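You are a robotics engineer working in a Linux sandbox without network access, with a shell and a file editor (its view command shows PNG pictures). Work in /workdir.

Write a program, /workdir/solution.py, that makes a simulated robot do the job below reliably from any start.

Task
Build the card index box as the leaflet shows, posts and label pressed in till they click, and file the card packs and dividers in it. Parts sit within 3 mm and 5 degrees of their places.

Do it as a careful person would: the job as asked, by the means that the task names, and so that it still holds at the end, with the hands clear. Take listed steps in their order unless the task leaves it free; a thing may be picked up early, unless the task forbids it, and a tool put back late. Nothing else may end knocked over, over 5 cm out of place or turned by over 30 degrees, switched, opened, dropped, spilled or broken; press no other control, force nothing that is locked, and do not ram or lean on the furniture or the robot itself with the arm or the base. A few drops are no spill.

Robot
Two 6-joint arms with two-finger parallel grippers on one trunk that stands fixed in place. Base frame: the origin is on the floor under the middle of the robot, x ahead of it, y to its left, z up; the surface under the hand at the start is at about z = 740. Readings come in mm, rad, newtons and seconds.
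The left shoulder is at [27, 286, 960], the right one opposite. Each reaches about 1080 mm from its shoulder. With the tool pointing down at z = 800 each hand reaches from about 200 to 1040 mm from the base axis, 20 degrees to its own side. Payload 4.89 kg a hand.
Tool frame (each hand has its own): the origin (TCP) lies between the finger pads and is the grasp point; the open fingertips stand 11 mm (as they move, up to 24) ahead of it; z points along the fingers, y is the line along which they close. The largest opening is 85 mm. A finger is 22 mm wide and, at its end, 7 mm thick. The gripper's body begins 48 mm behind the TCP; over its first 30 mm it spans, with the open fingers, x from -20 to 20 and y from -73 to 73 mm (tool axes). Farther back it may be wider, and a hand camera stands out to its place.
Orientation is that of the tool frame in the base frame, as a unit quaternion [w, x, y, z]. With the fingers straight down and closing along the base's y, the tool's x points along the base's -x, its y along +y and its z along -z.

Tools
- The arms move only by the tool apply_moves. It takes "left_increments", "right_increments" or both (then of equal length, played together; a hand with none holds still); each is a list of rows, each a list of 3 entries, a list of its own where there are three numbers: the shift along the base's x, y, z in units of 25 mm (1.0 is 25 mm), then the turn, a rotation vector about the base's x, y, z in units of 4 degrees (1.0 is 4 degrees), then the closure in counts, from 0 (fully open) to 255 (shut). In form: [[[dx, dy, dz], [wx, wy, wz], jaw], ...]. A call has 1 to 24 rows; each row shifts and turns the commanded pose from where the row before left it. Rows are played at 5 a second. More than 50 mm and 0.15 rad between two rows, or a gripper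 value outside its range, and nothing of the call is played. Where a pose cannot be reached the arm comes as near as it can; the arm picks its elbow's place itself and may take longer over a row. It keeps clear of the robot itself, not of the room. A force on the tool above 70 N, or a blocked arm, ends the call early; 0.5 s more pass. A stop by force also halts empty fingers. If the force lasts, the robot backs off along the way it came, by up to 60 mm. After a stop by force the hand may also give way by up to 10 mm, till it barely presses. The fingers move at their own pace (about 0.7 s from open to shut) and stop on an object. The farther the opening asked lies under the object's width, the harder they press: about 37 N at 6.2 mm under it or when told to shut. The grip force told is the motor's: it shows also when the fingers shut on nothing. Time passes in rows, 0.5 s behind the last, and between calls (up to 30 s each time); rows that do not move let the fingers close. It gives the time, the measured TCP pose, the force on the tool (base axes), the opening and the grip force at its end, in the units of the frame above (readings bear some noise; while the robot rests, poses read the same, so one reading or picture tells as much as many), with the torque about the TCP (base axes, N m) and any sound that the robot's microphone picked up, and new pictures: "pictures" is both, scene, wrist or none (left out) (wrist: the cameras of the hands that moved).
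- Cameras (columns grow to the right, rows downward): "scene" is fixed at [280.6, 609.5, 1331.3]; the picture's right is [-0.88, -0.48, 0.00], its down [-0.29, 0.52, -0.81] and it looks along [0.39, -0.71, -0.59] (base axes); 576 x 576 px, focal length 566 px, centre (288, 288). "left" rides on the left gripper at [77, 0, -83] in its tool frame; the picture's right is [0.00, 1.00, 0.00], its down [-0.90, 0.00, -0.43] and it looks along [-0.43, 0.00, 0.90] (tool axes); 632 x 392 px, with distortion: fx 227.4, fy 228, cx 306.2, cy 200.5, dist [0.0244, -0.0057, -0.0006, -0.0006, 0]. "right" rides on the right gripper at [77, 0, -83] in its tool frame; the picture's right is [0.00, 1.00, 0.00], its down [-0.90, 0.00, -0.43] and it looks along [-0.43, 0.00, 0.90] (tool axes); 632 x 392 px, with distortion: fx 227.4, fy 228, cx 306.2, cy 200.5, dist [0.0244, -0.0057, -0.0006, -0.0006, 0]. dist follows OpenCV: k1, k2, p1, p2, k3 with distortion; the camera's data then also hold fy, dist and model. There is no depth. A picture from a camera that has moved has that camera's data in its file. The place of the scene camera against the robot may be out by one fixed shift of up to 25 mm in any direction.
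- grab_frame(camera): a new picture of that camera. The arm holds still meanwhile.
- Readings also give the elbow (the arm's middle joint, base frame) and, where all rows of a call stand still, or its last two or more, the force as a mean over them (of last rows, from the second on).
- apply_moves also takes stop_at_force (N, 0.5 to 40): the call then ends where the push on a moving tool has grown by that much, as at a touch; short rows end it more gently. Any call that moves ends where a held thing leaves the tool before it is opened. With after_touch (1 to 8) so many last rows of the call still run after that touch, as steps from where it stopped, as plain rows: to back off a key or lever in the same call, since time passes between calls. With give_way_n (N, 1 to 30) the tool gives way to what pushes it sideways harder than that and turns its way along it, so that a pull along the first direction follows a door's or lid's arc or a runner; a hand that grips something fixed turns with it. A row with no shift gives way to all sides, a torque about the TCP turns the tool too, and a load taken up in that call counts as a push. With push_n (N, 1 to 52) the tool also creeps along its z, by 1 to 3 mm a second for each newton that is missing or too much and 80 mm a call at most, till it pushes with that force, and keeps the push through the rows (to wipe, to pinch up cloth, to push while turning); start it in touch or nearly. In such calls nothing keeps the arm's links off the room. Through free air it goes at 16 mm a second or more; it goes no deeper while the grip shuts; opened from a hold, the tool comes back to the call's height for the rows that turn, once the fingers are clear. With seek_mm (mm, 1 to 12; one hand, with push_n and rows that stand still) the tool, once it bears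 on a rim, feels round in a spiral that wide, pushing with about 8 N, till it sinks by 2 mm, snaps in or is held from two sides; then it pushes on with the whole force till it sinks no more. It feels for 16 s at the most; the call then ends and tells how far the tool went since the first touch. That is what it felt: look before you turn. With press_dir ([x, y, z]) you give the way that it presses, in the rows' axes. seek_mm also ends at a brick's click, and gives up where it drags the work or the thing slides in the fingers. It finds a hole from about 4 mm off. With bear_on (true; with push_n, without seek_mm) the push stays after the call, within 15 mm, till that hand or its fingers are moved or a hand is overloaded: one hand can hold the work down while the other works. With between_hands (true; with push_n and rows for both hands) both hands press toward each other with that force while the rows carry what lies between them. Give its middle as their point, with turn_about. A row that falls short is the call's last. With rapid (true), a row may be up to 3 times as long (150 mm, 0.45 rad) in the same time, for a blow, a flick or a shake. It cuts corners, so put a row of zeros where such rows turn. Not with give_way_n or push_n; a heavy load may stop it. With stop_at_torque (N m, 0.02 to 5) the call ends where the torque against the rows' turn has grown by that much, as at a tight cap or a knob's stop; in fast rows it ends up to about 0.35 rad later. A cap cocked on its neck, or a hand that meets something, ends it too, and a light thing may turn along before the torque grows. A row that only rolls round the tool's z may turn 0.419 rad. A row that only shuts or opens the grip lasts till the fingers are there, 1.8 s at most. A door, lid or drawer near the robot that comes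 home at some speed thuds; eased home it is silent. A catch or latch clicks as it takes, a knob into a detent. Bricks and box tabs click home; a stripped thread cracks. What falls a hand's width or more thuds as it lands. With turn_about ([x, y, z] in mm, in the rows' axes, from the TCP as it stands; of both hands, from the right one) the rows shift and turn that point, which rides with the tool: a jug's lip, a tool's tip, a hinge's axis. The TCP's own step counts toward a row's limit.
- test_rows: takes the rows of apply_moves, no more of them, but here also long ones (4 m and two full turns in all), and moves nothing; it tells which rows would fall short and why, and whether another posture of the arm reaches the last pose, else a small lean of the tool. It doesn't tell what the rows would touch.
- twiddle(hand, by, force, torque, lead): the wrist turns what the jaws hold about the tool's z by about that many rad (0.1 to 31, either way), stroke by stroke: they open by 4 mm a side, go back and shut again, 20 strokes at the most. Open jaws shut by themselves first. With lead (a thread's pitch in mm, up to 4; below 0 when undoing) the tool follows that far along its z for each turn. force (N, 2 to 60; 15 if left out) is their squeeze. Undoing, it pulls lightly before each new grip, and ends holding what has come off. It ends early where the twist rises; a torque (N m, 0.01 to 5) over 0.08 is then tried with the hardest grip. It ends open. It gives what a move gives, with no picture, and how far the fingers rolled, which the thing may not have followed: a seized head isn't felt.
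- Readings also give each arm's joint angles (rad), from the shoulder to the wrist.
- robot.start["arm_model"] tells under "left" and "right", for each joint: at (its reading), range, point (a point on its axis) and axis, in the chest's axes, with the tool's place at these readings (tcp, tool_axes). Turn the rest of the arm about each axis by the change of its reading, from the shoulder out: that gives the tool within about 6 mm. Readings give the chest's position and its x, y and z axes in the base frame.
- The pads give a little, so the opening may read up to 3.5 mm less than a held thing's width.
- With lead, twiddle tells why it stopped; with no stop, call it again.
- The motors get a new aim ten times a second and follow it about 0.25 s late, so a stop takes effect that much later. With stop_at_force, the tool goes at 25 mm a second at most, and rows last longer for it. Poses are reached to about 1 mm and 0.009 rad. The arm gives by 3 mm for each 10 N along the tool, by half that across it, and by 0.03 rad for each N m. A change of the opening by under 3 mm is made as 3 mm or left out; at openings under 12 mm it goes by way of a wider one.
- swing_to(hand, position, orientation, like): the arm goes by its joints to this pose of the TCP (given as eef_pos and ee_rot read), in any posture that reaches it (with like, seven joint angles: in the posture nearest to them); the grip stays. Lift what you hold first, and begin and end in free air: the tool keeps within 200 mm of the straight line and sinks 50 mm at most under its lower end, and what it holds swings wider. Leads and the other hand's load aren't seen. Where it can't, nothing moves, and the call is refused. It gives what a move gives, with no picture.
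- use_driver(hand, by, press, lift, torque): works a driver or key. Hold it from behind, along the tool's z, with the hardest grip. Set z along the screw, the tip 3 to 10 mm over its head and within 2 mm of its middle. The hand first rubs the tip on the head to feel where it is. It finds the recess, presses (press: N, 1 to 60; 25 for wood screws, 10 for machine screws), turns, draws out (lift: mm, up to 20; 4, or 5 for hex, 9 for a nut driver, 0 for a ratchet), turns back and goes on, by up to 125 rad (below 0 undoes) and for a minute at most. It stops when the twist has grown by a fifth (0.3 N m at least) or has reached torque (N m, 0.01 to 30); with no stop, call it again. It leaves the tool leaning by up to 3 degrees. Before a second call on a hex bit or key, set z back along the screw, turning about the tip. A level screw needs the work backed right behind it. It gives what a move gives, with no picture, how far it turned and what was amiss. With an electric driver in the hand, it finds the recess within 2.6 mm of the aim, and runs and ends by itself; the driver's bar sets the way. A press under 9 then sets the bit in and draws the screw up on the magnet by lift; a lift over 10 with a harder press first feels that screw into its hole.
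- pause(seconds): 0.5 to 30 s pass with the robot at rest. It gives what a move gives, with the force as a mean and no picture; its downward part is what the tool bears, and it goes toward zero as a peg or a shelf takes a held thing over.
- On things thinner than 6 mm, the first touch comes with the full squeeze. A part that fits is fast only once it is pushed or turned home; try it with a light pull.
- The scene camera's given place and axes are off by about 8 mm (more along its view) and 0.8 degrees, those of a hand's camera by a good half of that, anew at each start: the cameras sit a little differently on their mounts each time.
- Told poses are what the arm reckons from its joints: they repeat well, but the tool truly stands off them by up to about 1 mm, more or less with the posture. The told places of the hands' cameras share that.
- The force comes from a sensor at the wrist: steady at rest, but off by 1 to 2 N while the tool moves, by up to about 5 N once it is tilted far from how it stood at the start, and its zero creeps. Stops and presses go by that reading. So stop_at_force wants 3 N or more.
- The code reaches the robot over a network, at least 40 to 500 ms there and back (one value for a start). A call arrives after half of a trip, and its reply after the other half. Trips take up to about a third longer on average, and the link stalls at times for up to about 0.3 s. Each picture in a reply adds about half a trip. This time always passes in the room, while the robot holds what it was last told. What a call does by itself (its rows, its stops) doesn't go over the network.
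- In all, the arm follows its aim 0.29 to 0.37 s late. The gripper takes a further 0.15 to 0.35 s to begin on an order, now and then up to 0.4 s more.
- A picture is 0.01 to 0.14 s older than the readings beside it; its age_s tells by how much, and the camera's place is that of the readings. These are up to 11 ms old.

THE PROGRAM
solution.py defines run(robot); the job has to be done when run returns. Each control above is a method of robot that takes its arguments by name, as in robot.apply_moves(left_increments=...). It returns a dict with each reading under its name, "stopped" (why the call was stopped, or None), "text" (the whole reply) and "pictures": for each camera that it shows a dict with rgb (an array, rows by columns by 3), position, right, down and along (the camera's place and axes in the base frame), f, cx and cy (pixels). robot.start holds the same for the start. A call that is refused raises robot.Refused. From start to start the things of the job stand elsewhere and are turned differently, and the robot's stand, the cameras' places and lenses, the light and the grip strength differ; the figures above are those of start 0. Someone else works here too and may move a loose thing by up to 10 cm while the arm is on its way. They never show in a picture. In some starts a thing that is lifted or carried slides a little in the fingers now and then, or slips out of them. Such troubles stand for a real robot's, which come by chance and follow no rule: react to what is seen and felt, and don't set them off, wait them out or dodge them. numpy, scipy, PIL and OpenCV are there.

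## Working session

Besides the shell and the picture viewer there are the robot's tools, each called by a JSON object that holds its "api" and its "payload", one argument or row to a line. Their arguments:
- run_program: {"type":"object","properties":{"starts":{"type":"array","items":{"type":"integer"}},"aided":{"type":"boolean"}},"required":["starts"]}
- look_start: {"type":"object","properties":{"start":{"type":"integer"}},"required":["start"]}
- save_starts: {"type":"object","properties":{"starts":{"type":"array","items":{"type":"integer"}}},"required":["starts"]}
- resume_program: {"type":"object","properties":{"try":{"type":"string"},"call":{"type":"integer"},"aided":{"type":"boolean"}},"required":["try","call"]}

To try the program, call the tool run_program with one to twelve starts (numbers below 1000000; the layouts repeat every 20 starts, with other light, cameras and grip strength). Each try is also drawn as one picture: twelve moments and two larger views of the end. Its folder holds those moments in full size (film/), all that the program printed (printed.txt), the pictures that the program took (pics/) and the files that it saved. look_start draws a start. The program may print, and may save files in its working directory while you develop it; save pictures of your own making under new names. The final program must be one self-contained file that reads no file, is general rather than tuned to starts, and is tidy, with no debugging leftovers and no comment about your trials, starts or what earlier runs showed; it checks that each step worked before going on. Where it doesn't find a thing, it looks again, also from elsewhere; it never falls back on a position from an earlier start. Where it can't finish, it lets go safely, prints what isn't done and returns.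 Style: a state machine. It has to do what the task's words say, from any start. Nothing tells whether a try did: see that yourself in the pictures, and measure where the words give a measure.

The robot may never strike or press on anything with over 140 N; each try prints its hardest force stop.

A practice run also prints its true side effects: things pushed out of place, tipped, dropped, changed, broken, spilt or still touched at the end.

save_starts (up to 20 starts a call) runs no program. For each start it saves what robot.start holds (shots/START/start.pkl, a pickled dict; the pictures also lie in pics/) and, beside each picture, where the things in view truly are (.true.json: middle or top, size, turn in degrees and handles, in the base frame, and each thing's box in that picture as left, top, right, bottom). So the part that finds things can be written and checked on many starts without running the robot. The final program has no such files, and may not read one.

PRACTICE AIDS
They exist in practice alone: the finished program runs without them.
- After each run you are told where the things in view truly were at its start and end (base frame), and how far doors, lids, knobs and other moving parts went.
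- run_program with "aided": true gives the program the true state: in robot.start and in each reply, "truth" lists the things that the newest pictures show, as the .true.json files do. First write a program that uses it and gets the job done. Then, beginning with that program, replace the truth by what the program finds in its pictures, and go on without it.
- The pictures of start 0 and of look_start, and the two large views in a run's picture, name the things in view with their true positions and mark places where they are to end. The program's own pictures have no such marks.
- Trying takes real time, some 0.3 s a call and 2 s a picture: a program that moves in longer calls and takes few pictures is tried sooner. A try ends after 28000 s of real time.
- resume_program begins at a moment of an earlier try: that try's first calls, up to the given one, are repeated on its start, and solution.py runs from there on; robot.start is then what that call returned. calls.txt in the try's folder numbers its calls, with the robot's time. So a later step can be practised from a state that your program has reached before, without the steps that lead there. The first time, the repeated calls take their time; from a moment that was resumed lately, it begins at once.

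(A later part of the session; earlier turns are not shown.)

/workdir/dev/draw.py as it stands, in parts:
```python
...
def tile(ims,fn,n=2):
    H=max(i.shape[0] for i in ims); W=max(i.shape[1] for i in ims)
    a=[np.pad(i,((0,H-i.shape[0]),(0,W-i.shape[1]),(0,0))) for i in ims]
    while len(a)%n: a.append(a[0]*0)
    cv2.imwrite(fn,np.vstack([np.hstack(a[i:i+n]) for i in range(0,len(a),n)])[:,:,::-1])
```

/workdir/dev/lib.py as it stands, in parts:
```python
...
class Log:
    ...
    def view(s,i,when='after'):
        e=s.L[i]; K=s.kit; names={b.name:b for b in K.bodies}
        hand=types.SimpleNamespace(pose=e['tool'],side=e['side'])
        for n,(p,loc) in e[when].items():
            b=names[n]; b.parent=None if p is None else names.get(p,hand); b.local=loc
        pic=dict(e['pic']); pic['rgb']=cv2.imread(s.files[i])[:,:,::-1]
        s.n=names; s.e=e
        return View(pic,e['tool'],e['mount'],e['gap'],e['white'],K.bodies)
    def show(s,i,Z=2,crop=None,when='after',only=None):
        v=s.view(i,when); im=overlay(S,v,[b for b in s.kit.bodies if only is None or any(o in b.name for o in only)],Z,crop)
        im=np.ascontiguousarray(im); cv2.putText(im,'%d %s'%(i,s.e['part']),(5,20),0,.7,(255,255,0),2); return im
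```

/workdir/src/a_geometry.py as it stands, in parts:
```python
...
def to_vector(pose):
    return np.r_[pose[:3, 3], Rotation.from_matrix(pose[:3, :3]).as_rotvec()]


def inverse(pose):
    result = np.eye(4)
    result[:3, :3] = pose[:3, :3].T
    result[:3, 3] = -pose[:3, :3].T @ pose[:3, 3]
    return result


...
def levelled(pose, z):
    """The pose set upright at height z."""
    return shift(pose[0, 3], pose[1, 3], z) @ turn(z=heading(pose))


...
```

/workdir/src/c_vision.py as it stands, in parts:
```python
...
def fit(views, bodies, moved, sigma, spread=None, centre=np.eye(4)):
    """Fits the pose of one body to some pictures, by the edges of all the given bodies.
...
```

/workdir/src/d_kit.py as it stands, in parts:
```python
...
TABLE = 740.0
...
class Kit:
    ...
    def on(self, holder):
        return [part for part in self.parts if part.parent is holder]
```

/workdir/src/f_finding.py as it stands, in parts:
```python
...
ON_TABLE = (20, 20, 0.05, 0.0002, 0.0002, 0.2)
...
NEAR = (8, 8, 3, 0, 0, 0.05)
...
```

```bash
cd /workdir; cat src/h_job.py
```

```text
# --------------------------------------------------------------------------
# The job
# --------------------------------------------------------------------------

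MOST_VISITS = 14  # to one state for one part
CORNER_INSET = 4.0  # a divider's first corner goes in this far from the end of its slit
TIPPED, RAISED = -5.6 * DEG, 0.7 * DEG  # leans of a divider, toward the back
UPRIGHT = (-1.0 * DEG, 2.6 * DEG)

# Offsets (along, across, skew) at which a part is offered again when it has not gone in
ACROSS = ((0, -1, 0), (0, 1, 0), (0, -2, 0), (0, 2, 0))
AROUND = ((0, 0, 0), (0.8, 0, 0), (-0.8, 0, 0), (0, 0.5, 0), (0, -0.5, 0), (0, 0, 0.5), (0, 0, -0.5),
          (1.6, 0, 0), (-1.6, 0, 0))


class State(Enum):
    """Each state is the method of Job that bears its name, and gives the next state."""
    CALIBRATE = auto()
    NEXT_STEP = auto()
    FIND = auto()
    GRASP = auto()
    CARRY = auto()
    GAUGE = auto()
    ALIGN = auto()
    INSERT = auto()
    FEEL = auto()
    SEAT = auto()
    SETTLE = auto()
    RELEASE = auto()
    PRESS = auto()
    CHECK = auto()
    STRAIGHTEN = auto()
    LOST = auto()
    LOCATE = auto()
    PICK_UP = auto()
    HAND_OVER = auto()
    REVIEW = auto()
    GIVE_UP = auto()
    FINISH = auto()
    DONE = auto()


class Job:
    def __init__(self, robot):
        self.robot, self.kit = robot, Kit()
        self.base = self.kit.base
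        self.hands = {side: Hand(robot, side, self.kit) for side in ("left", "right")}
        self.hand = self.part = None
        self.grip = None  # the tool in the part's frame, as it is meant to hold the part
        self.held = None  # the part in the tool's frame, as it was taken
        self.visits = Counter()
        self.shaken, self.reviews = [], 0

    def run(self):
        state = State.CALIBRATE
        while state is not State.DONE:
            try:
                self.visits[state] += 1
                if self.visits[state] > MOST_VISITS:
                    raise Trouble(f"too many attempts at the {self.part.name}")
                state = getattr(self, state.name.lower())()
            except Slipped:
                state = State.FINISH if self.visits[State.GIVE_UP] else State.LOST
            except (Trouble, self.robot.Refused) as trouble:
                print(f"Cannot go on: {trouble}.")
                state = {State.GIVE_UP: State.FINISH, State.FINISH: State.DONE}.get(state, State.GIVE_UP)
        left = [part.name for part in self.kit.parts if not part.done]
        print(f"Not done: {', '.join(left)}." if left else "The box is built and filled.")

    # ---- helpers

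    def use(self, hand):
        """Parks the other hand, and goes on with this one."""
        if hand is not self.hand:
            self.other(hand).park()
            self.hand = hand

    def take_up(self, part):
        self.part = part
        self.visits.clear()
        self.use(self.hands[part.kind.side])

    def note_shaking(self):
        self.shaken = [part for part in self.kit.on(self.base) if part.kind is DIVIDER and part is not self.part]

    def other(self, hand):
        return self.hands["right" if hand.side == "left" else "left"]

    def must_find(self, holder):
        if not search(self.hand, holder):
            raise Trouble(f"the {holder.name} was not found")

    def seat_pose(self):
        return self.base.pose @ self.part.seat

    def best_grip(self):
        """Of the two ways round to hold the part, the one that strains the wrist less."""
        roll, part = self.hand.roll, self.part
        return min(part.grips(), key=lambda grip: max(abs(roll(self.seat_pose() @ grip)),
                                                      abs(roll(part.pose @ grip)) - 30 * DEG))

    def look_at_part(self):
        """A picture from above the part and a little to one side."""
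        part = self.part
        above = levelled(part.pose, part.pose[2, 3]) @ shift(-part.grip_x, 0, 45) @ self.grip
        self.hand.travel(above @ shift(-35 if part.shape.size[0] > 100 else 0, -50 * np.sign(above[0, 1]), 0))
        return self.hand.look()

    def look_at_held(self):
        """Fits the held part and the base to a new picture, and tells whether the base is there."""
        view = self.hand.look()
        self.part.local = self.held
        fit([view], [self.part], self.part, IN_HAND, centre=shift(*self.grip[:3, 3]))
        return track(view, self.kit, self.base)

    def leading_point(self):
        """The point of the part's foot that goes in first, as a frame in the part's."""
        part = self.part
        x, y = part.shape.size[:2] / 2
        return shift(math.copysign(x, part.grip_x) * bool(part.kind.pitch), -y * bool(part.kind.lean))

    def goal(self, height):
        """Where the part is on its way in, this far from the seat."""
        kind, lead = self.part.kind, self.leading_point()
        end = np.sign(lead[0, 3])
        slant = shift(-end * CORNER_INSET, 3 * kind.lean) @ turn(x=kind.lean, y=end * kind.pitch)
        rim = lead @ shift(z=kind.entry)
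        return self.seat_pose() @ rim @ slant @ shift(z=height) @ inverse(rim)

    def tool_for(self, height):
        return self.goal(height) @ inverse(self.part.local)

    def height_over_seat(self):
        return (inverse(self.seat_pose()) @ self.part.pose @ self.leading_point())[2, 3]

    def entered(self):
        return self.height_over_seat() < self.part.kind.entry - 2.5

    def line_up(self, goal, tolerance=0.25):
        """Corrects the aim until the readings put the part's foot at the goal."""
        hand, part, lead = self.hand, self.part, self.leading_point()
        for attempt in range(6):
            foot = part.pose @ lead
            error = to_vector(inverse(foot) @ goal @ lead)
            skew = abs(error[5]) * part.shape.size[0] / 2
            if attempt and max(abs(error[0]) / 1.5, abs(error[1]), skew, abs(error[2]) / 4) < tolerance:
                return
            error[3:5] *= length(error[3:5]) > 0.5 * DEG
            error[5] *= skew > 0.2
            aim = foot @ from_vector(error) @ inverse(foot) @ hand.aim
            hand.move(shift(z=4) @ aim, aim, speed=6)

    def advance(self, height, **options):
        """Moves the part along its own height till it is this far over the seat; False at a touch."""
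        step = self.part.pose[:3, 2] * (height - self.height_over_seat())
        return self.hand.move(shift(*step) @ self.hand.aim, **options)

    def poke(self, along=0.0, across=0.0, skew=0.0):
        """Offers the part to its seat, and tells whether it went in."""
        kind = self.part.kind
        self.line_up(self.goal(kind.entry + 2) @ shift(along, across) @ turn(z=2 * skew / self.part.shape.size[0]))
        self.advance(kind.entry - 5.5, speed=GENTLE, stop_at_force=kind.push)
        return self.entered()

    def retry(self):
        self.advance(self.part.kind.entry + 15, speed=CAREFUL)
        return State.CARRY

    # ---- states: getting ready

    def calibrate(self):
        for hand in self.hands.values():
            self.use(hand)
            for _ in range(4):
                hand.mount = hand.told_mount
                self.must_find(self.base)
                if calibrate_camera(hand):
                    break
            else:
                raise Trouble(f"the {hand.side} camera could not be calibrated")
        return State.NEXT_STEP

    def next_step(self):
        waiting = [part for part in self.kit.parts if not part.done]
        if not waiting:
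            return State.REVIEW
        self.take_up(waiting[0])
        self.note_shaking()
        return State.FIND

    # ---- states: fetching a part

    def find(self):
        part = self.part
        if not part.known:
            self.must_find(part.parent)
        self.grip = self.best_grip()
        self.hand.set_opening(part.kind.opening)
        view = self.look_at_part()
        if part.parent is None:
            if track(view, self.kit, part):
                return State.GRASP
        elif not track(view, self.kit, part.parent):
            self.must_find(part.parent)
            return State.FIND
        else:
            part.local = part.slot
            if stands_in_place(view, part):
                return State.GRASP
        part.parent, part.local, part.last_seen = None, None, part.pose
        return State.FIND if part.kind is PACK and search(self.hand, part) else State.LOCATE

    def grasp(self):
        hand, part = self.hand, self.part
        upright = levelled(part.pose, part.pose[2, 3])
        target = upright @ self.grip
        hand.move(shift(z=45) @ target, speed=25)
        if not (hand.move(target, speed=5, stop_at_force=8) and hand.close_on(part.shape.size[1])):
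            return State.LOST
        x, _, z = (inverse(upright) @ hand.pose)[:3, 3] - self.grip[:3, 3]
        self.held = inverse(shift(x, 0, z) @ self.grip)
        part.parent, part.local = hand, self.held
        hand.move(shift(z=20) @ hand.aim, speed=5)
        return State.CARRY

    def carry(self):
        self.hand.travel(self.tool_for(CARRY_HEIGHT - self.tool_for(0)[2, 3]))
        if self.look_at_held():
            return State.GAUGE
        self.must_find(self.base)
        return State.CARRY

    # ---- states: putting it in

    def gauge(self):
        """Touches the rim beside the seat, which tells how far the part sticks out of the fingers."""
        part, entry, beside = self.part, self.part.kind.entry, shift(y=-3.5)
        self.hand.move(self.goal(entry + 16) @ beside @ inverse(part.local), speed=10, stop_at_force=5)
        self.line_up(self.goal(entry + 12) @ beside, 0.6)
        if self.advance(entry - 4, speed=GENTLE, stop_at_force=4):
            return self.retry()
        slide = self.height_over_seat() - entry
        if abs(slide) > 0.8:
            part.local = self.held = self.held @ shift(z=-slide)
        return State.ALIGN

    def align(self):
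        self.hand.move(shift(z=4) @ self.hand.aim, self.tool_for(self.part.kind.entry + 8), speed=10)
        return State.INSERT if self.look_at_held() else self.retry()

    def insert(self):
        self.hand.clicked = False
        return State.SEAT if self.poke() else State.FEEL

    def feel(self):
        """Feels for the seat round the place where the part has met the rim."""
        kind = self.part.kind
        if kind.clicks:
            self.hand.play(self.hand.still(2), push_n=8, seek_mm=4)
        else:
            any(self.poke(*offset) for offset in (ACROSS if kind.pitch else AROUND))
        return State.SEAT if self.entered() else self.retry()

    def seat(self):
        hand, part = self.hand, self.part
        if part.kind.pitch:
            lead = self.leading_point()
            end = np.sign(lead[0, 3])
            self.advance(2.5, speed=2)
            along = self.seat_pose()[:3, 0] * end
            hand.move(shift(*along * (CORNER_INSET + 1.5)) @ hand.aim, speed=0.5, stop_at_force=3)
            corner = part.pose @ lead @ shift(z=part.kind.entry - self.height_over_seat())
            hand.move(*(corner @ turn(y=-end * part.kind.pitch * share) @ inverse(corner) @ hand.aim
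                        for share in (1 / 3, 2 / 3, 1)))
        if self.height_over_seat() > 8:
            self.advance(4, speed=3, stop_at_force=9)
        self.advance(-2, speed=1, stop_at_force=part.kind.push + 2)
        if not hand.clicked and self.height_over_seat() > (5.5 if part.kind.clicks else 2.0):
            return self.retry()
        return State.SETTLE if part.kind is PACK else State.RELEASE

    def settle(self):
        """A pack has play in its bay.  It is left at the front, clear of the divider behind it."""
        hand, part = self.hand, self.part
        if not track(hand.look(), self.kit, self.base):
            return self.retry()
        seat, lead = self.seat_pose(), self.leading_point()
        x = transform(inverse(seat), part.pose[:3, 3])[0]
        goal = seat @ shift(x, -1.0, 0.3) @ lead @ turn(x=part.kind.lean) @ inverse(lead)
        hand.home_in(goal @ inverse(part.local), speed=1)
        return State.RELEASE

    def release(self):
        hand, part = self.hand, self.part
        part.parent, part.local = self.base, part.seat
        hand.open_to(part.shape.size[1] + (4 if part.kind.lean else 6))
        hand.move(hand.aim @ shift(z=-part.kind.depth - 6), speed=5)
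        return State.PRESS if part.kind.clicks and not hand.clicked else State.CHECK

    def press(self):
        """Presses on the part with the shut fingers, harder and harder till it clicks."""
        hand, part = self.hand, self.part
        top = self.seat_pose() @ shift(z=fingertip_reach(0) + part.shape.size[2] - self.grip[2, 3]) @ self.grip
        hand.set_opening(0)
        hand.travel(shift(z=12) @ top)
        hand.open_to(0)
        hand.move(shift(z=-1) @ top, speed=3, stop_at_force=5)
        for force in (14, 22, 30, 38, 46, 52):
            if not hand.clicked:
                relief = shift(*hand.force[:2] / SIDE_STIFFNESS)
                hand.play(hand.rows_to(relief @ hand.aim, FAST) + hand.still(6), push_n=force)
        home = hand.clicked or abs(hand.pose[2, 3] - top[2, 3]) < 1.2
        hand.move(shift(z=30) @ hand.aim, speed=CAREFUL)
        return State.CHECK if home else State.LOST

    def check(self):
        """Looks whether the part stands in its seat."""
        part = self.part
        self.hand.set_opening(part.kind.opening)
        view = self.look_at_part()
        if not track(view, self.kit, self.base):
            self.must_find(self.base)
            return State.CHECK
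        if part.kind is DIVIDER:
            lean_of(view, part)
        if not stands_in_place(view, part):
            return State.LOST
        part.local, part.done = part.seat, True
        return State.STRAIGHTEN if part.kind is DIVIDER else State.NEXT_STEP

    def straighten(self):
        """A divider stays upright only with its foot against the back wall of its slit.  The open
        fingers tip it forward, which levers the foot there, and then raise it, till it stays."""
        hand, part = self.hand, self.part
        lever = part.shape.size[2] - part.kind.depth - part.kind.entry
        touch = SLIT_PLAY + (part.kind.opening - part.shape.size[1]) / 2

        def tool(across, up=0.0):
            return self.seat_pose() @ shift(0, across, up) @ self.grip

        hand.set_opening(part.kind.opening)
        hand.travel(tool(0, 25))
        view = hand.look()
        if not track(view, self.kit, self.base):
            return State.CHECK
        if UPRIGHT[0] <= lean_of(view, part) <= UPRIGHT[1]:
            return State.NEXT_STEP
        if self.visits[State.STRAIGHTEN] == MOST_VISITS:
            print(f"The {part.name} does not stay upright.")
            return State.NEXT_STEP
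        self.note_shaking()
        if hand.move(tool(0), speed=5, stop_at_force=6):
            hand.move(tool(lever * TIPPED - touch), speed=3)
            hand.move(tool(lever * TIPPED + touch - 1), speed=8)
            hand.move(tool(lever * RAISED + touch), speed=1.5)
            hand.move(tool(0), speed=4)
        hand.move(tool(0, 25), speed=6)
        hand.play(hand.still(6))
        return State.STRAIGHTEN

    # ---- states: getting a lost part back

    def lost(self):
        hand, part = self.hand, self.part
        part.parent, part.local, part.last_seen, part.done = None, None, part.pose, False
        hand.open_to(part.kind.opening)
        hand.move(hand.aim @ shift(z=-40), speed=CAREFUL)
        return State.LOCATE

    def locate(self):
        part = self.part
        if self.visits[State.LOCATE] > 2:
            raise Trouble(f"the {part.name} was not found")
        part.parent, part.local = part.rack, part.slot
        return State.FIND

    # ---- states: ending

    def review(self):
        """Looks once more at each divider that later work may have shaken."""
        self.reviews += 1
        if not self.shaken or self.reviews > MOST_VISITS:
            return State.FINISH
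        self.take_up(self.shaken.pop())
        self.grip = self.best_grip()
        return State.STRAIGHTEN

    def give_up(self):
        """Sets down what a hand holds, at the part's place in its rack."""
        part = self.part
        for hand in self.hands.values():
            if hand.holding and part.parent is hand:
                target = part.rack.pose @ part.slot @ inverse(part.local)
                hand.travel(shift(z=60) @ target)
                hand.move(target, speed=3, stop_at_force=6)
                hand.open_to(hand.gap + 10)
                hand.move(hand.aim @ shift(z=-40), speed=CAREFUL)
        return State.FINISH

    def finish(self):
        for hand in self.hands.values():
            hand.park()
        return State.DONE


def run(robot):
    Job(robot).run()
```

```bash
cd /workdir; cat dev/brief.py; cat dev/flow.py; cat dev/lib.py; cat dev/show.py; ls runs | tail -8; awk '/^FIND blue pack/,/^NEXT_STEP blue pack/' runs/024_start100/trace.txt | cut -c1-200 | head -90
```

```text
import sys,re
t=open(sys.argv[1]+'/trace.txt').read().split('\n')
pat=sys.argv[2] if len(sys.argv)>2 else '.'
cur=''
for l in t:
    if l and l[0]!=' ': cur=l
    if not re.search(pat,cur): continue
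    l=re.sub(r"\{'stopped in row.*?\"\}?$|; the commanded pose.*",'',l)
    l=re.sub(r" T \[.*?\]",'',l); l=re.sub(r' +',' ',l).replace('[ ','[').replace(' ]',']').replace("stopped in row","ROW").replace("'stop_at_force'","saf")
    if l.startswith(' look'): print(l.strip(),end=':'); continue
    if re.match(r' #\d+ t\d+ . 1 \[',l): continue
    print(l[:200])
import sys,glob,re
C={'CHECK':'K','CALIBRATE':'c','FINISH':'end','FEEL':'f','GAUGE':'g','SETTLE':'s','STRAIGHTEN':'u','FIND':'F','GRASP':'G','CARRY':'C','ALIGN':'A','INSERT':'I','RELEASE':'R','PRESS':'P','SEAT':'S'}
for d in sorted(glob.glob('/workdir/runs/%s_start*'%sys.argv[1]),key=lambda d:int(d.split('start')[1])):
    out=[];cur=[];name=''
    for l in open(d+'/trace.txt'):
        if l[0]==' ' or not l.strip(): continue
        w=l.split()
        if w[0]=='NEXT_STEP':
            if cur and ''.join(cur) not in ('FGCgAISRK','FGCgAISRPK','FGCgAISsRK','c'): out.append(name+':'+''.join(cur).replace('FGCgAISRK','.'))
            cur=[]; continue
        name=' '.join(w[1:]); cur.append(C.get(w[0],'('+w[0].lower()+')'))
    out.append(''.join(cur))
    print(d.split('_start')[1],' | '.join(out),'||',open(d+'/printed.txt').read().strip().replace('\n',' '))
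import sys,pickle,time,types,glob,numpy as np
sys.path.insert(0,'/workdir/dev'); from draw import *
np.set_printoptions(precision=2,suppress=True,linewidth=200)
S=types.ModuleType('S'); sys.modules['S']=S
exec(compile(''.join(open(f).read() for f in sorted(glob.glob('/workdir/src/[a-y]_*.py'))),'S','exec'),S.__dict__)
globals().update({k:v for k,v in S.__dict__.items() if k[0]!='_'})
def tool(r,h):
    q=r[h+'_ee_rot']; T=shift(*r[h+'_eef_pos']); T[:3,:3]=Rotation.from_quat([*q[1:],q[0]]).as_matrix(); return T
def mount(r,h):
    p=r['pictures'][h]; T=shift(*p['position']); T[:3,:3]=Rotation.from_matrix(np.array([p['right'],p['down'],p['along']]).T).as_matrix(); return inverse(tool(r,h))@T
class Log:
    def __init__(s,run):
        s.run=run if run.startswith('/') else '/workdir/runs/'+run; s.L=pickle.load(open(s.run+'/log.pkl','rb')); s.kit=Kit()
        s.files=[f for f in sorted(glob.glob(s.run+'/pics/*.png'),key=lambda f:int(f.split('/')[-1].split('_')[0])) if not f.split('/')[-1].startswith('000_')]
    def view(s,i,when='after'):
        e=s.L[i]; K=s.kit; names={b.name:b for b in K.bodies}
        hand=types.SimpleNamespace(pose=e['tool'],side=e['side'])
        for n,(p,loc) in e[when].items():
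            b=names[n]; b.parent=None if p is None else names.get(p,hand); b.local=loc
        pic=dict(e['pic']); pic['rgb']=cv2.imread(s.files[i])[:,:,::-1]
        s.n=names; s.e=e
        return View(pic,e['tool'],e['mount'],e['gap'],e['white'],K.bodies)
    def show(s,i,Z=2,crop=None,when='after',only=None):
        v=s.view(i,when); im=overlay(S,v,[b for b in s.kit.bodies if only is None or any(o in b.name for o in only)],Z,crop)
        im=np.ascontiguousarray(im); cv2.putText(im,'%d %s'%(i,s.e['part']),(5,20),0,.7,(255,255,0),2); return im
from lib import *
# show.py run i,j,k [Z] [x0,y0,x1,y1]
g=Log(sys.argv[1]); Z=int(sys.argv[3]) if len(sys.argv)>3 else 2
crop=[int(a) for a in sys.argv[4].split(',')] if len(sys.argv)>4 else None
ims=[g.show(int(i),Z,crop) for i in sys.argv[2].split(',')]
tile(ims,'/workdir/pics/a.png',max(1,min(len(ims),2000//ims[0].shape[1])))
022_start11
022_start19
023_start1
023_start2
024_start100
024_start103
024_start107
024_start114
FIND blue pack
   #358 t784 r 18  [ 662.1 -180.3  880.9] e [-1.35 -0.38  0.14] F [-0.3  0.2  0.5] T [-0.04 -0.05  0.  ] gap 36.4 0.1  
   #359 t785 r 1  [ 662.  -180.4  881.1] e [-1.45 -0.48  0.34] F [-0.2  0.   0.5] T [ 0.   -0.03 -0.01] gap 36.4 0.1  
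    look 64
      fit card rack 3 sup 0.80 [-0.34 -0.06 -0.06 -0.   -0.    0.01]
      fit blue pack 1 sup 0.97 [-0.09  0.09 -0.    0.03  0.   -0.06]
    present blue pack find True 0.97 0.71
  -> truth [ 0.4 -0.3  0.1  0.2  0. ] base [-0.3  0.9 -0.   0.3  0. ]
GRASP blue pack
   #360 t786 r 3  [ 712.8 -214.4  881.2] e [-0.57  0.22  0.33] F [-0.4 -0.2  0. ] T [ 0.02 -0.06 -0.02] gap 36.4 0.0  
   #361 t789 r 9 {'stop_at_force': 8} [ 712.8 -214.5  835.9] e [-0.57  0.12  0.03] F [-0.1 -0.6  0.2] T [ 0.07 -0.02  0.  ] gap 36.4 0.2  
   #362 t791 r 4  [ 712.8 -214.5  836.1] e [-0.57  0.12  0.23] F [-0.1 -0.9  0.3] T [0.11 0.   0.  ] gap 22.1 43.9  
   #363 t793 r 4  [ 712.6 -214.5  855.5] e [-0.77  0.12 -0.37] F [-0.1 -0.5 -2. ] T [ 0.07 -0.01 -0.01] gap 22.1 44.1  
CARRY blue pack
   #364 t796 r 12  [587.4  32.2 973.7] e [-1.11 -0.73 -0.31] F [ 0.8 -0.1 -1.2] T [ 0.02  0.1  -0.03] gap 22.1 43.5  
   #365 t797 r 1  [587.5  32.1 973.8] e [-1.01 -0.83 -0.21] F [ 0.7 -0.1 -1.3] T [ 0.02  0.09 -0.03] gap 22.1 43.5  
    look 65
      fit blue pack 1 sup 0.90 [ 0.02 -0.08  0.   -0.01 -0.02 -0.01]
      fit base 7 sup 0.89 [-0.47  0.91 -0.03  0.   -0.   -0.19]
  -> truth [ 0.8  0.  -0.2 -0.1  7. ] base [0.1 0.  0.  0.5 0. ]
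GAUGE blue pack
   #366 t802 r 12 {'stop_at_force': 5} [596.1  26.1 862.3] e [-0.74  0.64  0.03] F [ 0.3  0.2 -1.2] T [-0.04  0.05 -0.02] gap 22.1 43.7  
   #367 t804 r 2  [597.   25.7 858.4] e [-0.92  1.28  0.14] F [ 0.3  0.2 -1.4] T [-0.03  0.04  0.  ] gap 22.1 44.0  
    at [-0.33 -5.14 15.59  6.98  0.04  0.11]
   #368 t809 r 23 {'stop_at_force': 4} [599.7  23.1 842.6] e [ 0.42 -0.   -0.19] F [1.2 0.2 0. ] T [-0.12  0.03 -0.03] gap 22.1 43.6  
    at [-0.13 -1.3  -0.21  7.04 -0.11  0.11]
   #369 t810 r 2  [597.4  24.6 860.7] e [-0.22 -0.18 -1.16] F [-0.2 -0.2 -2.1] T [ 0.02 -0.04 -0.02] gap 22.1 44.0  
CARRY blue pack
   #370 t812 r 3  [589.5  32.1 973.5] e [-0.06 -0.51 -0.51] F [ 0.9 -0.1 -1.8] T [ 0.    0.11 -0.04] gap 22.1 43.7  
   #371 t813 r 1  [589.6  32.2 973.3] e [ 0.04 -0.41 -0.71] F [ 0.9 -0.3 -2. ] T [ 0.02  0.12 -0.03] gap 22.1 43.6  
    look 66
      fit blue pack 1 sup 0.86 [ 0.02 -0.09  0.   -0.01 -0.02 -0.01]
      fit base 7 sup 0.87 [-0.2   0.16 -0.03  0.   -0.   -0.02]
  -> truth [ 0.2 -0.6  0.5  0.4  7. ] base [ 0.3 -0.1  0.   0.5  0. ]
GAUGE blue pack
   #372 t818 r 12 {'stop_at_force': 5} [596.9  26.1 861.8] e [-0.19  0.6  -0.47] F [ 0.4 -0.1 -1.4] T [ 0.01  0.06 -0.01] gap 22.1 43.7  
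   #373 t819 r 2  [597.9  25.5 858.3] e [ 0.08  0.92 -0.46] F [ 0.2 -0.2 -1. ] T [0.01 0.03 0.  ] gap 22.1 44.4  
    at [-0.61 -4.52 15.49  6.98  0.04  0.13]
   #374 t825 r 23 {'stop_at_force': 4} [600.1  23.2 842.4] e [ 0.93 -0.07 -0.99] F [ 0.9 -0.4 -0.4] T [-0.08  0.07  0.01] gap 22.1 43.8  
    at [-0.44 -1.17 -0.41  7.08 -0.01  0.13]
   #375 t826 r 2  [598.1  24.8 861. ] e [ 0.63 -0.15 -1.65] F [ 0.2 -0.5 -1.7] T [ 0.06  0.04 -0.02] gap 22.1 44.3  
CARRY blue pack
   #376 t827 r 3  [591.2  32.7 972.6] e [ 1.38  0.05 -1.41] F [ 0.4  0.1 -1.1] T [-0.02  0.05 -0.02] gap 22.1 43.5  
   #377 t828 r 1  [591.   32.7 972.3] e [ 1.18  0.05 -1.71] F [ 0.2  0.1 -1.3] T [-0.03  0.03 -0.02] gap 22.1 44.0  
    look 67
      fit blue pack 1 sup 0.86 [ 0.03 -0.08  0.   -0.01 -0.03 -0.01]
      fit base 7 sup 0.87 [-0.04 -0.47 -0.02  0.   -0.    0.01]
  -> truth [ 0.7 -0.3  0.1 -0.1  7. ] base [0.4 0.3 0.  0.5 0. ]
GAUGE blue pack
   #378 t834 r 12 {'stop_at_force': 5} [595.3  25.9 861.9] e [-1.48  0.05 -0.37] F [ 0.5  0.2 -0.7] T [-0.03  0.09 -0.02] gap 22.1 44.1  
   #379 t835 r 2  [597.2  25.  858.7] e [-1.47 -0.25  0.02] F [ 0.6 -0.2 -1.7] T [ 0.03  0.08 -0.01] gap 22.1 43.9  
    at [ 0.21 -4.36 15.88  6.87  0.07  0.12]
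   #380 t840 r 23 {'stop_at_force': 4} [599.9  22.8 842.6] e [-0.14 -1.14 -0.31] F [ 0.3 -1.  -0.2] T [-0.02  0.03  0.04] gap 22.1 43.8  
    at [-0.03 -0.73 -0.22  6.98  0.03  0.22]
   #381 t842 r 2  [598.1  23.7 861.3] e [-0.27 -1.86 -0.69] F [ 0.5 -0.5 -1.6] T [ 0.06  0.06 -0.02] gap 22.1 43.7  
CARRY blue pack
   #382 t843 r 3  [588.8  31.  973.8] e [-0.71 -2.   -0.21] F [ 0.6  0.4 -2. ] T [-0.06  0.08 -0.02] gap 22.1 44.1  
   #383 t844 r 1  [588.9  31.1 973.7] e [-0.61 -1.9  -0.31] F [ 0.3  0.3 -2. ] T [-0.06  0.04 -0.02] gap 22.1 43.9  
    look 68
      fit blue pack 1 sup 0.86 [ 0.04 -0.08  0.   -0.01 -0.02 -0.01]
      fit base 7 sup 0.88 [-0.06 -0.05 -0.02  0.   -0.    0.02]
  -> truth [ 0.6 -0.6  0.2  0.4  7. ] base [0.4 0.4 0.  0.5 0. ]
GAUGE blue pack
   #384 t850 r 12 {'stop_at_force': 5} [596.5  25.6 861.9] e [-0.3  -0.33 -0.37] F [ 0.3 -0.2 -1.7] T [0.01 0.03 0.  ] gap 22.1 44.4  
   #385 t851 r 2  [597.2  24.6 858.1] e [-0.31 -1.1  -0.57] F [ 0.7  0.1 -1.4] T [-0.03  0.11 -0.01] gap 22.1 44.2  
    at [ 0.56 -4.04 15.29  6.87  0.08  0.09]
   #386 t855 r 22 {'stop_at_force': 4} [598.7  24.  847. ] e [-0.13 -0.44  3.51] F [ 0.3 -0.1 -2. ] T [ 0.    0.05 -0.01] gap 22.1 43.2 stopped in row 19 (right hand): touch; the commanded pose no {'s
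    at [-0.07 -2.55  4.19  6.87  0.08  0.09]
ALIGN blue pack
   #387 t857 r 2  [600.3  22.7 854.3] e [ 0.33 -0.11 -0.45] F [ 0.4  0.  -2.1] T [-0.03  0.05 -0.03] gap 22.1 43.9  
   #388 t858 r 1  [600.3  22.7 854.5] e [ 0.33 -0.11 -0.25] F [ 0.3 -0.1 -1.8] T [-0.01  0.05 -0.03] gap 22.1 43.6  
    look 69
      fit blue pack 1 sup 0.87 [ 0.05 -0.07  0.   -0.01 -0.05 -0.02]
      fit base 7 sup 0.79 [ 0.07  0.04 -0.02  0.   -0.   -0.03]
  -> off seat [ 0.03 -0.02 13.23  7.05 -0.32  0.12]
  -> truth [-0.1  0.   0.1  0.4  7. ] base [0.4 0.3 0.  0.5 0. ]
INSERT blue pack
   #389 t859 r 2  [600.4  22.7 848.4] e [-0.35  0.06 -0.4 ] F [ 0.6  0.  -1.1] T [-0.01  0.08  0.  ] gap 22.1 44.0  
   #390 t860 r 2  [600.5  22.6 849.1] e [-0.51 -0.01 -0.1 ] F [ 0.4  0.2 -1.4] T [-0.04  0.07 -0.01] gap 22.1 43.4  
    at [ 0.16  0.06  6.29  7.1  -0.3   0.12]
   #391 t864 r 12 {'stop_at_force': 5} [601.5  22.1 842.7] e [-0.17  0.19  1.23] F [-0.1  0.5  0. ] T [0.   0.06 0.02] gap 22.1 43.9  
    at [-0.07  0.88 -0.11  6.95 -0.36  0.22]
SEAT blue pack
    at [-0.07  0.88 -0.11  6.95 -0.36  0.22]
   #392 t865 r 2 {'stop_at_force': 7} [601.2  21.7 842.5] e [-0.62 -0.04  2.9 ] F [-0.6  0.5  0.9] T [0.11 0.01 0.02] gap 22.1 43.0 stopped in row 2 (right hand): touch; the commanded pose now {'stopp
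    at [ 0.25  1.02 -0.32  6.99 -0.25  0.22]
SETTLE blue pack
   #393 t866 r 1  [601.2  21.7 842.5] e [0. 0. 0.] F [-0.2  0.7  0.3] T [0.09 0.04 0.02] gap 22.1 44.1  
    look 70
      fit base 7 sup 0.75 [-0.03  0.19 -0.07  0.   -0.   -0.01]
```

```bash
cd /workdir; python3 dev/flow.py 024; python3 dev/brief.py runs/024_start114 'post 2' | cut -c1-190 | head -100
```

```text
100 post 3:FGCgAIfSRPK | label holder:FGCgAIfSRK | left panel:FGCgAIfSRK | green divider:.uuu | blue pack:FGCgCgCgCgAISsRK | blue divider:FGCgAIfSRKu | pink pack:FGCgCgAISsRK | red divider:.uuuu | blue divider:(review)uu | red divider:(review)u | green divider:(review)u | (review)end || The box is built and filled. cpu 30 s, 546 calls, 95 looks
103 post 2:FGCgAIfSRPK | post 4:FGCgAIfSRPK | label holder:FGCgAIfSRK | back panel:FGCgAIfSRK | green divider:.uuuuuuuu | blue pack:FFGCgAISsRK | blue divider:.uu | red divider:.uuuu | blue divider:(review)u | green divider:(review)u | (review)end || The box is built and filled. cpu 35 s, 559 calls, 101 looks
107 post 2:FGCgAIfSRPK | post 4:FGCgAIfSRPK | front panel:FGCgAIfSRK | left panel:FGCgAIfSRK | green divider:FGCgAIfSRKuu | blue divider:.uu | red divider:.uuuuuu | blue divider:(review)u | green divider:(review)u | (review)end || The box is built and filled. cpu 29 s, 532 calls, 91 looks
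114 post 1:FGCgAIfSRPK | post 2:FGCgAIfCgAIfCgAIfCgAIfCgAIfCgAIfCgAIfSRPK | FGCg(lost)(locate)F(locate)F(locate)(give_up)end || Cannot go on: the post 4 was not found. Not done: post 4, label holder, back panel, front panel, left panel, right panel, green pack, green divider, blue pack, blue divider, pink pack, red divider. cpu 11 s, 211 calls, 43 looks
FIND post 2
 #62 t142 r 15 [644.1 -192.4 861.9] e [-0.7 -0.55 0.94] F [0. 0.1 0.3] gap 31.9 0.0 
look 19: fit card rack 8 sup 0.78 [-0.27 0.21 -0.18 0.01 -0. 0.11]
 fit post 2 1 sup 0.81 [0.28 0.16 -0. 0.21 0. -0.36]
 present post 2 find True 0.81 1.00
 -> truth [0.8 0. 0.2 0.5 0.] base [0.3 0.2 0.1 0.4 0.]
GRASP post 2
 #64 t145 r 3 [694.9 -193. 861.] e [-0.23 -0.79 0.08] F [-0.5 -0.2 -0.2] gap 31.9 0.1 
 #65 t148 r 9 {saf: 8} [695.6 -193.5 816.5] e [0.47 -1.29 0.58] F [-0.4 0.4 0.2] gap 31.9 0.2 
 #66 t150 r 4 [695.5 -193.5 816.5] e [0.37 -1.29 0.58] F [-0.2 0.5 0.] gap 16.0 30.8 
 #67 t152 r 4 [695.1 -193.7 835.9] e [-0.03 -1.49 -0.02] F [-0.2 0.2 -0.9] gap 16.0 30.3 
CARRY post 2
 #68 t154 r 9 [793.1 -78.6 975.2] e [-0.45 -0.67 0.2] F [-0.6 -0.1 -0.3] gap 16.0 30.8 
look 20: fit post 2 1 sup 0.77 [0.23 -0.06 -0. -0.01 0.04 -0.]
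 fit base 2 sup 0.95 [-0.36 0.65 -0.01 0. -0. -0.06]
 -> truth [1. -0.6 0.8 -0.3 0.] base [0.7 -0.5 0. 0.4 0.]
GAUGE post 2
 #70 t162 r 14 {saf: 5} [790.1 -79.1 843.8] e [-0.57 -1.64 1.11] F [0. 0.1 -0.3] gap 16.0 31.6 
 #71 t163 r 2 [791. -77.3 839.] e [-0.16 -1.33 1.42] F [0.2 -0.2 0.6] gap 16.0 31.3 
 at [-0.3 -3.08 20.31 0.07 0.12 0.21]
 #72 t168 r 24 {saf: 4} [790.8 -77.4 826.3] e [-0.37 -1.46 5.04] F [-0.2 0.1 1.1] gap 16.0 30.5 ROW 23 (right hand): touch
 at [-0.21 -3.28 7.61 0.07 0.12 0.21]
ALIGN post 2
 #73 t170 r 2 [794.2 -77.8 834.4] e [0.04 -0.44 -0.29] F [-0.7 0.1 -1.] gap 16.0 31.1 
look 21: fit post 2 1 sup 0.77 [0.2 -0.05 -0. -0.01 0.02 -0.]
 fit base 2 sup 0.79 [7.95 -0.12 -0.02 0. 0. -0.09]
 -> off seat [-7.78 0.76 15.34 0.03 -0.23 -0.03]
 -> truth [0.5 0.4 0.7 0.5 0.] base [-7.3 -0.4 0. 0.5 0.]
INSERT post 2
 #75 t172 r 3 [794.1 -84.9 829.4] e [-0. 0.3 0.72] F [-0.4 0.6 0.1] gap 16.0 30.9 
 #76 t173 r 2 [794.3 -85.4 828.6] e [0.14 0.2 0.64] F [0. -0.1 0.] gap 16.0 30.9 
 at [0.1 0.14 9.92 -0.02 -0.14 -0.03]
 #77 t176 r 11 {saf: 6} [794.1 -85.5 826.4] e [-0.06 0.12 5.87] F [0. 0.1 1.1] gap 16.0 30.7 ROW 9 (right hand): touch
 at [0.2 -0.07 7.72 -0.02 -0.14 -0.03]
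FEEL post 2
 #78 t193 r 2 {'push_n': 8, 'seek_mm': 4} [794.2 -85.5 826.] e [0.1 0. -0.4] F [-2. 0. 8.3] gap 16.0 30.7 {'the right tool went since the first touch': [0.2, 0.0, -0.4]}
 at [0.2 0.05 7.32 -0.02 -0.14 -0.84]
 #79 t194 r 2 [793.7 -85.7 836.7] e [-0.5 -0.24 -4.98] F [-0.9 0.2 -1.2] gap 16.0 31.2 
CARRY post 2
 #80 t196 r 4 [793.5 -86.3 970.] e [-0.64 -0.82 -5.] F [0. 0.3 -0.3] gap 16.0 30.9 
look 22: fit post 2 1 sup 0.85 [-0.04 -0.03 -0. -0. -0.02 -0.]
 fit base 2 sup 0.94 [-7.99 0.08 -0.02 0. -0. -0.08]
 -> truth [1.1 0.1 1.1 -0.1 1.] base [0.7 -0.5 0. 0.6 0.]
GAUGE post 2
 #82 t203 r 13 {saf: 5} [789.9 -77.9 843.5] e [-0.52 0.06 0.83] F [-0.4 0. 0.6] gap 16.0 31.0 
 #83 t204 r 2 [790.2 -78.1 838.5] e [-0.75 -0.3 0.65] F [-0.7 -0.1 0.2] gap 16.0 30.6 
 at [0.36 -3.54 19.82 0.15 -0.19 0.21]
 #84 t210 r 23 {saf: 4} [790.4 -77.6 826.1] e [-0.6 0.25 4.08] F [-0.4 0.4 1.1] gap 16.0 30.9 ROW 22 (right hand): touch
 at [-0.13 -3.33 7.42 0.15 -0.19 0.21]
ALIGN post 2
 #85 t211 r 2 [793.9 -78.2 834.3] e [-0.02 -0.33 -0.37] F [0. 0.2 -0.4] gap 16.0 30.8 
look 23: fit post 2 1 sup 0.85 [-0.01 -0.04 -0. -0.01 -0.04 -0.]
 fit base 2 sup 0.80 [7.67 -0.03 -0.03 0. 0. -0.05]
 -> off seat [-7.67 0.73 15.53 0.1 -0.3 0.25]
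 -> truth [1.6 -0.5 1.5 0.4 1.] base [-6.9 -0.4 0. 0.6 0.]
INSERT post 2
 #87 t213 r 3 [793.5 -85.6 829.1] e [-0.4 -0.39 0.43] F [-0.7 0.6 -0.4] gap 16.0 30.9 
 #88 t215 r 2 [793.3 -85.4 828.8] e [-0.93 -0.45 0.56] F [0. 0.4 0.3] gap 16.0 31.1 
 #89 t216 r 2 [793.9 -85.6 828.5] e [-0.87 -0.32 0.4] F [0.6 -0.1 -0.2] gap 16.0 31.0 
 at [-0.33 0.06 9.84 0.15 0.28 0.25]
 #90 t219 r 11 {saf: 6} [793.8 -85.6 826.1] e [-0.99 -0.36 5.34] F [-0.3 -0.3 1.4] gap 16.0 30.5 ROW 10 (right hand): touch
 at [-0.34 -0.04 7.44 0.15 0.28 0.25]
FEEL post 2
 #91 t236 r 2 {'push_n': 8, 'seek_mm': 4} [793.7 -85.1 825.7] e [-0.1 0.5 -0.4] F [0. -0.6 7.8] gap 16.0 30.9 {'the right tool went since the first touch': [-0.2, 0.5, -0.4]}
 at [-0.83 0.1 7.04 0.32 0.28 -0.72]
 #92 t237 r 2 [793.8 -85.5 837.4] e [0.19 -0.32 -4.26] F [-0.1 0.2 -0.6] gap 16.0 30.5 
CARRY post 2
 #93 t239 r 4 [793.8 -85.5 970.3] e [-0.21 0.08 -4.7] F [-0.3 -0.1 -1.4] gap 16.0 30.9 
look 24: fit post 2 1 sup 0.88 [-0.52 -0.01 0. -0. -0.02 -0.]
 fit base 2 sup 0.95 [-7.68 -0.24 -0.01 0. -0. 0.01]
 -> truth [1.9 0.1 1.1 0.1 1.] base [0.7 -0.2 0. -0.4 0.]
GAUGE post 2
 #95 t246 r 13 {saf: 5} [789.9 -79.4 843.5] e [-0.2 -0.92 0.82] F [-0.2 0.4 -0.3] gap 16.0 30.8 
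 #96 t247 r 2 [789.9 -77.3 838.4] e [-0.43 0.04 0.53] F [0.1 -0.1 0.] gap 16.0 30.8 
 #97 t249 r 2 [790.4 -79. 839.5] e [-0.15 -0.71 1.34] F [0.4 0.1 0.4] gap 16.0 30.3 
 at [0.75 -3.24 20.81 -0. -0.19 0.57]
 #98 t254 r 24 {saf: 4} [790.8 -79.1 825.8] e [0.25 -0.76 4.45] F [-0.6 0. 1.4] gap 16.0 30.5 ROW 24 (right hand): touch
 at [0.86 -2.84 7.11 -0. -0.19 0.57]
ALIGN post 2
 #99 t255 r 2 [792.9 -77.9 833.3] e [-0.68 -0.05 -0.5] F [-0.4 0.1 -0.7] gap 16.0 31.1 
look 25: fit post 2 1 sup 0.83 [0.16 -0.05 -0. -0.01 -0.03 -0.]
 fit base 2 sup 0.78 [7.48 -0.1 -0.02 0. 0. -0.11]
 -> off seat [-8.01 0.2 15.45 0.22 0.02 -0.17]
 -> truth [1.8 0.6 0.6 -0.1 0.] base [-6.7 -0.1 0. -0.3 0.]
INSERT post 2
 #101 t258 r 3 [793.2 -85.8 828.1] e [-0.08 -0.44 0.32] F [0.2 0.6 0.6] gap 16.0 30.6 
 #102 t259 r 2 [793. -85.5 827.5] e [-0.35 -0.54 0.04] F [0. 0.3 0.6] gap 16.0 30.7 
 #103 t260 r 2 [793.1 -85.5 827.8] e [-0.52 -0.64 0.06] F [-0.2 -0.2 -0.2] gap 16.0 31.1 
 at [0.1 -0.17 10.02 0.23 0.05 -0.3]
 #104 t263 r 11 {saf: 6} [793.3 -85.3 825.7] e [-0.35 -0.45 5.48] F [-0.7 -0.1 1.] gap 16.0 30.5 ROW 10 (right hand): touch
 at [-0.09 0.04 7.92 0.23 0.05 -0.3]
FEEL post 2
 #105 t280 r 2 {'push_n': 8, 'seek_mm': 4} [793.5 -85.2 825.3] e [0.2 0.1 -0.4] F [-0.4 0.9 7.8] gap 16.0 31.3 {'the right tool went since the first touch': [0.2, 0.1, -0.4]}
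 at [-0.58 0.26 7.53 0.23 0.37 -0.95]
 #106 t282 r 2 [793.1 -85.9 836.3] e [-0.34 -0.6 -4.47] F [-0.2 0.6 -0.7] gap 16.0 31.1 
CARRY post 2
 #107 t283 r 4 [792.7 -85.8 971.1] e [-0.85 -0.47 -3.9] F [-0.2 0.4 -1.] gap 16.0 31.1 
look 26: fit post 2 1 sup 0.93 [-0.11 -0.03 -0. -0.01 -0.01 -0.]
 fit base 2 sup 0.94 [-7.68 0.04 -0.02 0. -0. 0.03]
 -> truth [1.2 -0.3 1.2 -0.2 1.] base [0.9 -0.1 0. -0.3 0.]
```

```bash
cd /workdir; cat > dev/t10.py <<'E'
from lib import *
g=Log('024_start114')
ims=[g.show(21,2,None,'before',['base','post']),g.show(21,2,None,'after',['base','post'])]
tile(ims,'/workdir/pics/a.png',1)
for i in (21,23,25):
  for spread in (None,(2,2,1,0,0,0.015),NEAR):
    v=g.view(i,'before'); K=g.kit; b=K.base; b0=b.local=levelled(b.local,TABLE)
    bodies=[b]+K.on(b)
    s=fit([v],bodies,b,ON_TABLE,spread); print(i,spread,s,to_vector(inverse(b0)@b.local))
E
cd dev; python3 t10.py
```

```text
21 None 0.915625 [ 0.37 -0.07 -0.02  0.    0.   -0.  ]
21 (2, 2, 1, 0, 0, 0.015) 0.915625 [ 0.37 -0.07 -0.02  0.    0.   -0.  ]
21 (8, 8, 3, 0, 0, 0.05) 0.7921348314606742 [ 7.95 -0.12 -0.02  0.    0.   -0.  ]
23 None 0.8449367088607594 [ 0.02  0.08 -0.03  0.    0.   -0.  ]
23 (2, 2, 1, 0, 0, 0.015) 0.8449367088607594 [ 0.02  0.08 -0.03  0.    0.   -0.  ]
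23 (8, 8, 3, 0, 0, 0.05) 0.7977207977207977 [ 7.67 -0.03 -0.03  0.    0.   -0.  ]
25 None 0.871875 [-0.08 -0.07 -0.02  0.    0.   -0.  ]
25 (2, 2, 1, 0, 0, 0.015) 0.871875 [-0.08 -0.07 -0.02  0.    0.   -0.  ]
25 (8, 8, 3, 0, 0, 0.05) 0.7752808988764045 [ 7.48 -0.1  -0.02  0.    0.   -0.  ]
```

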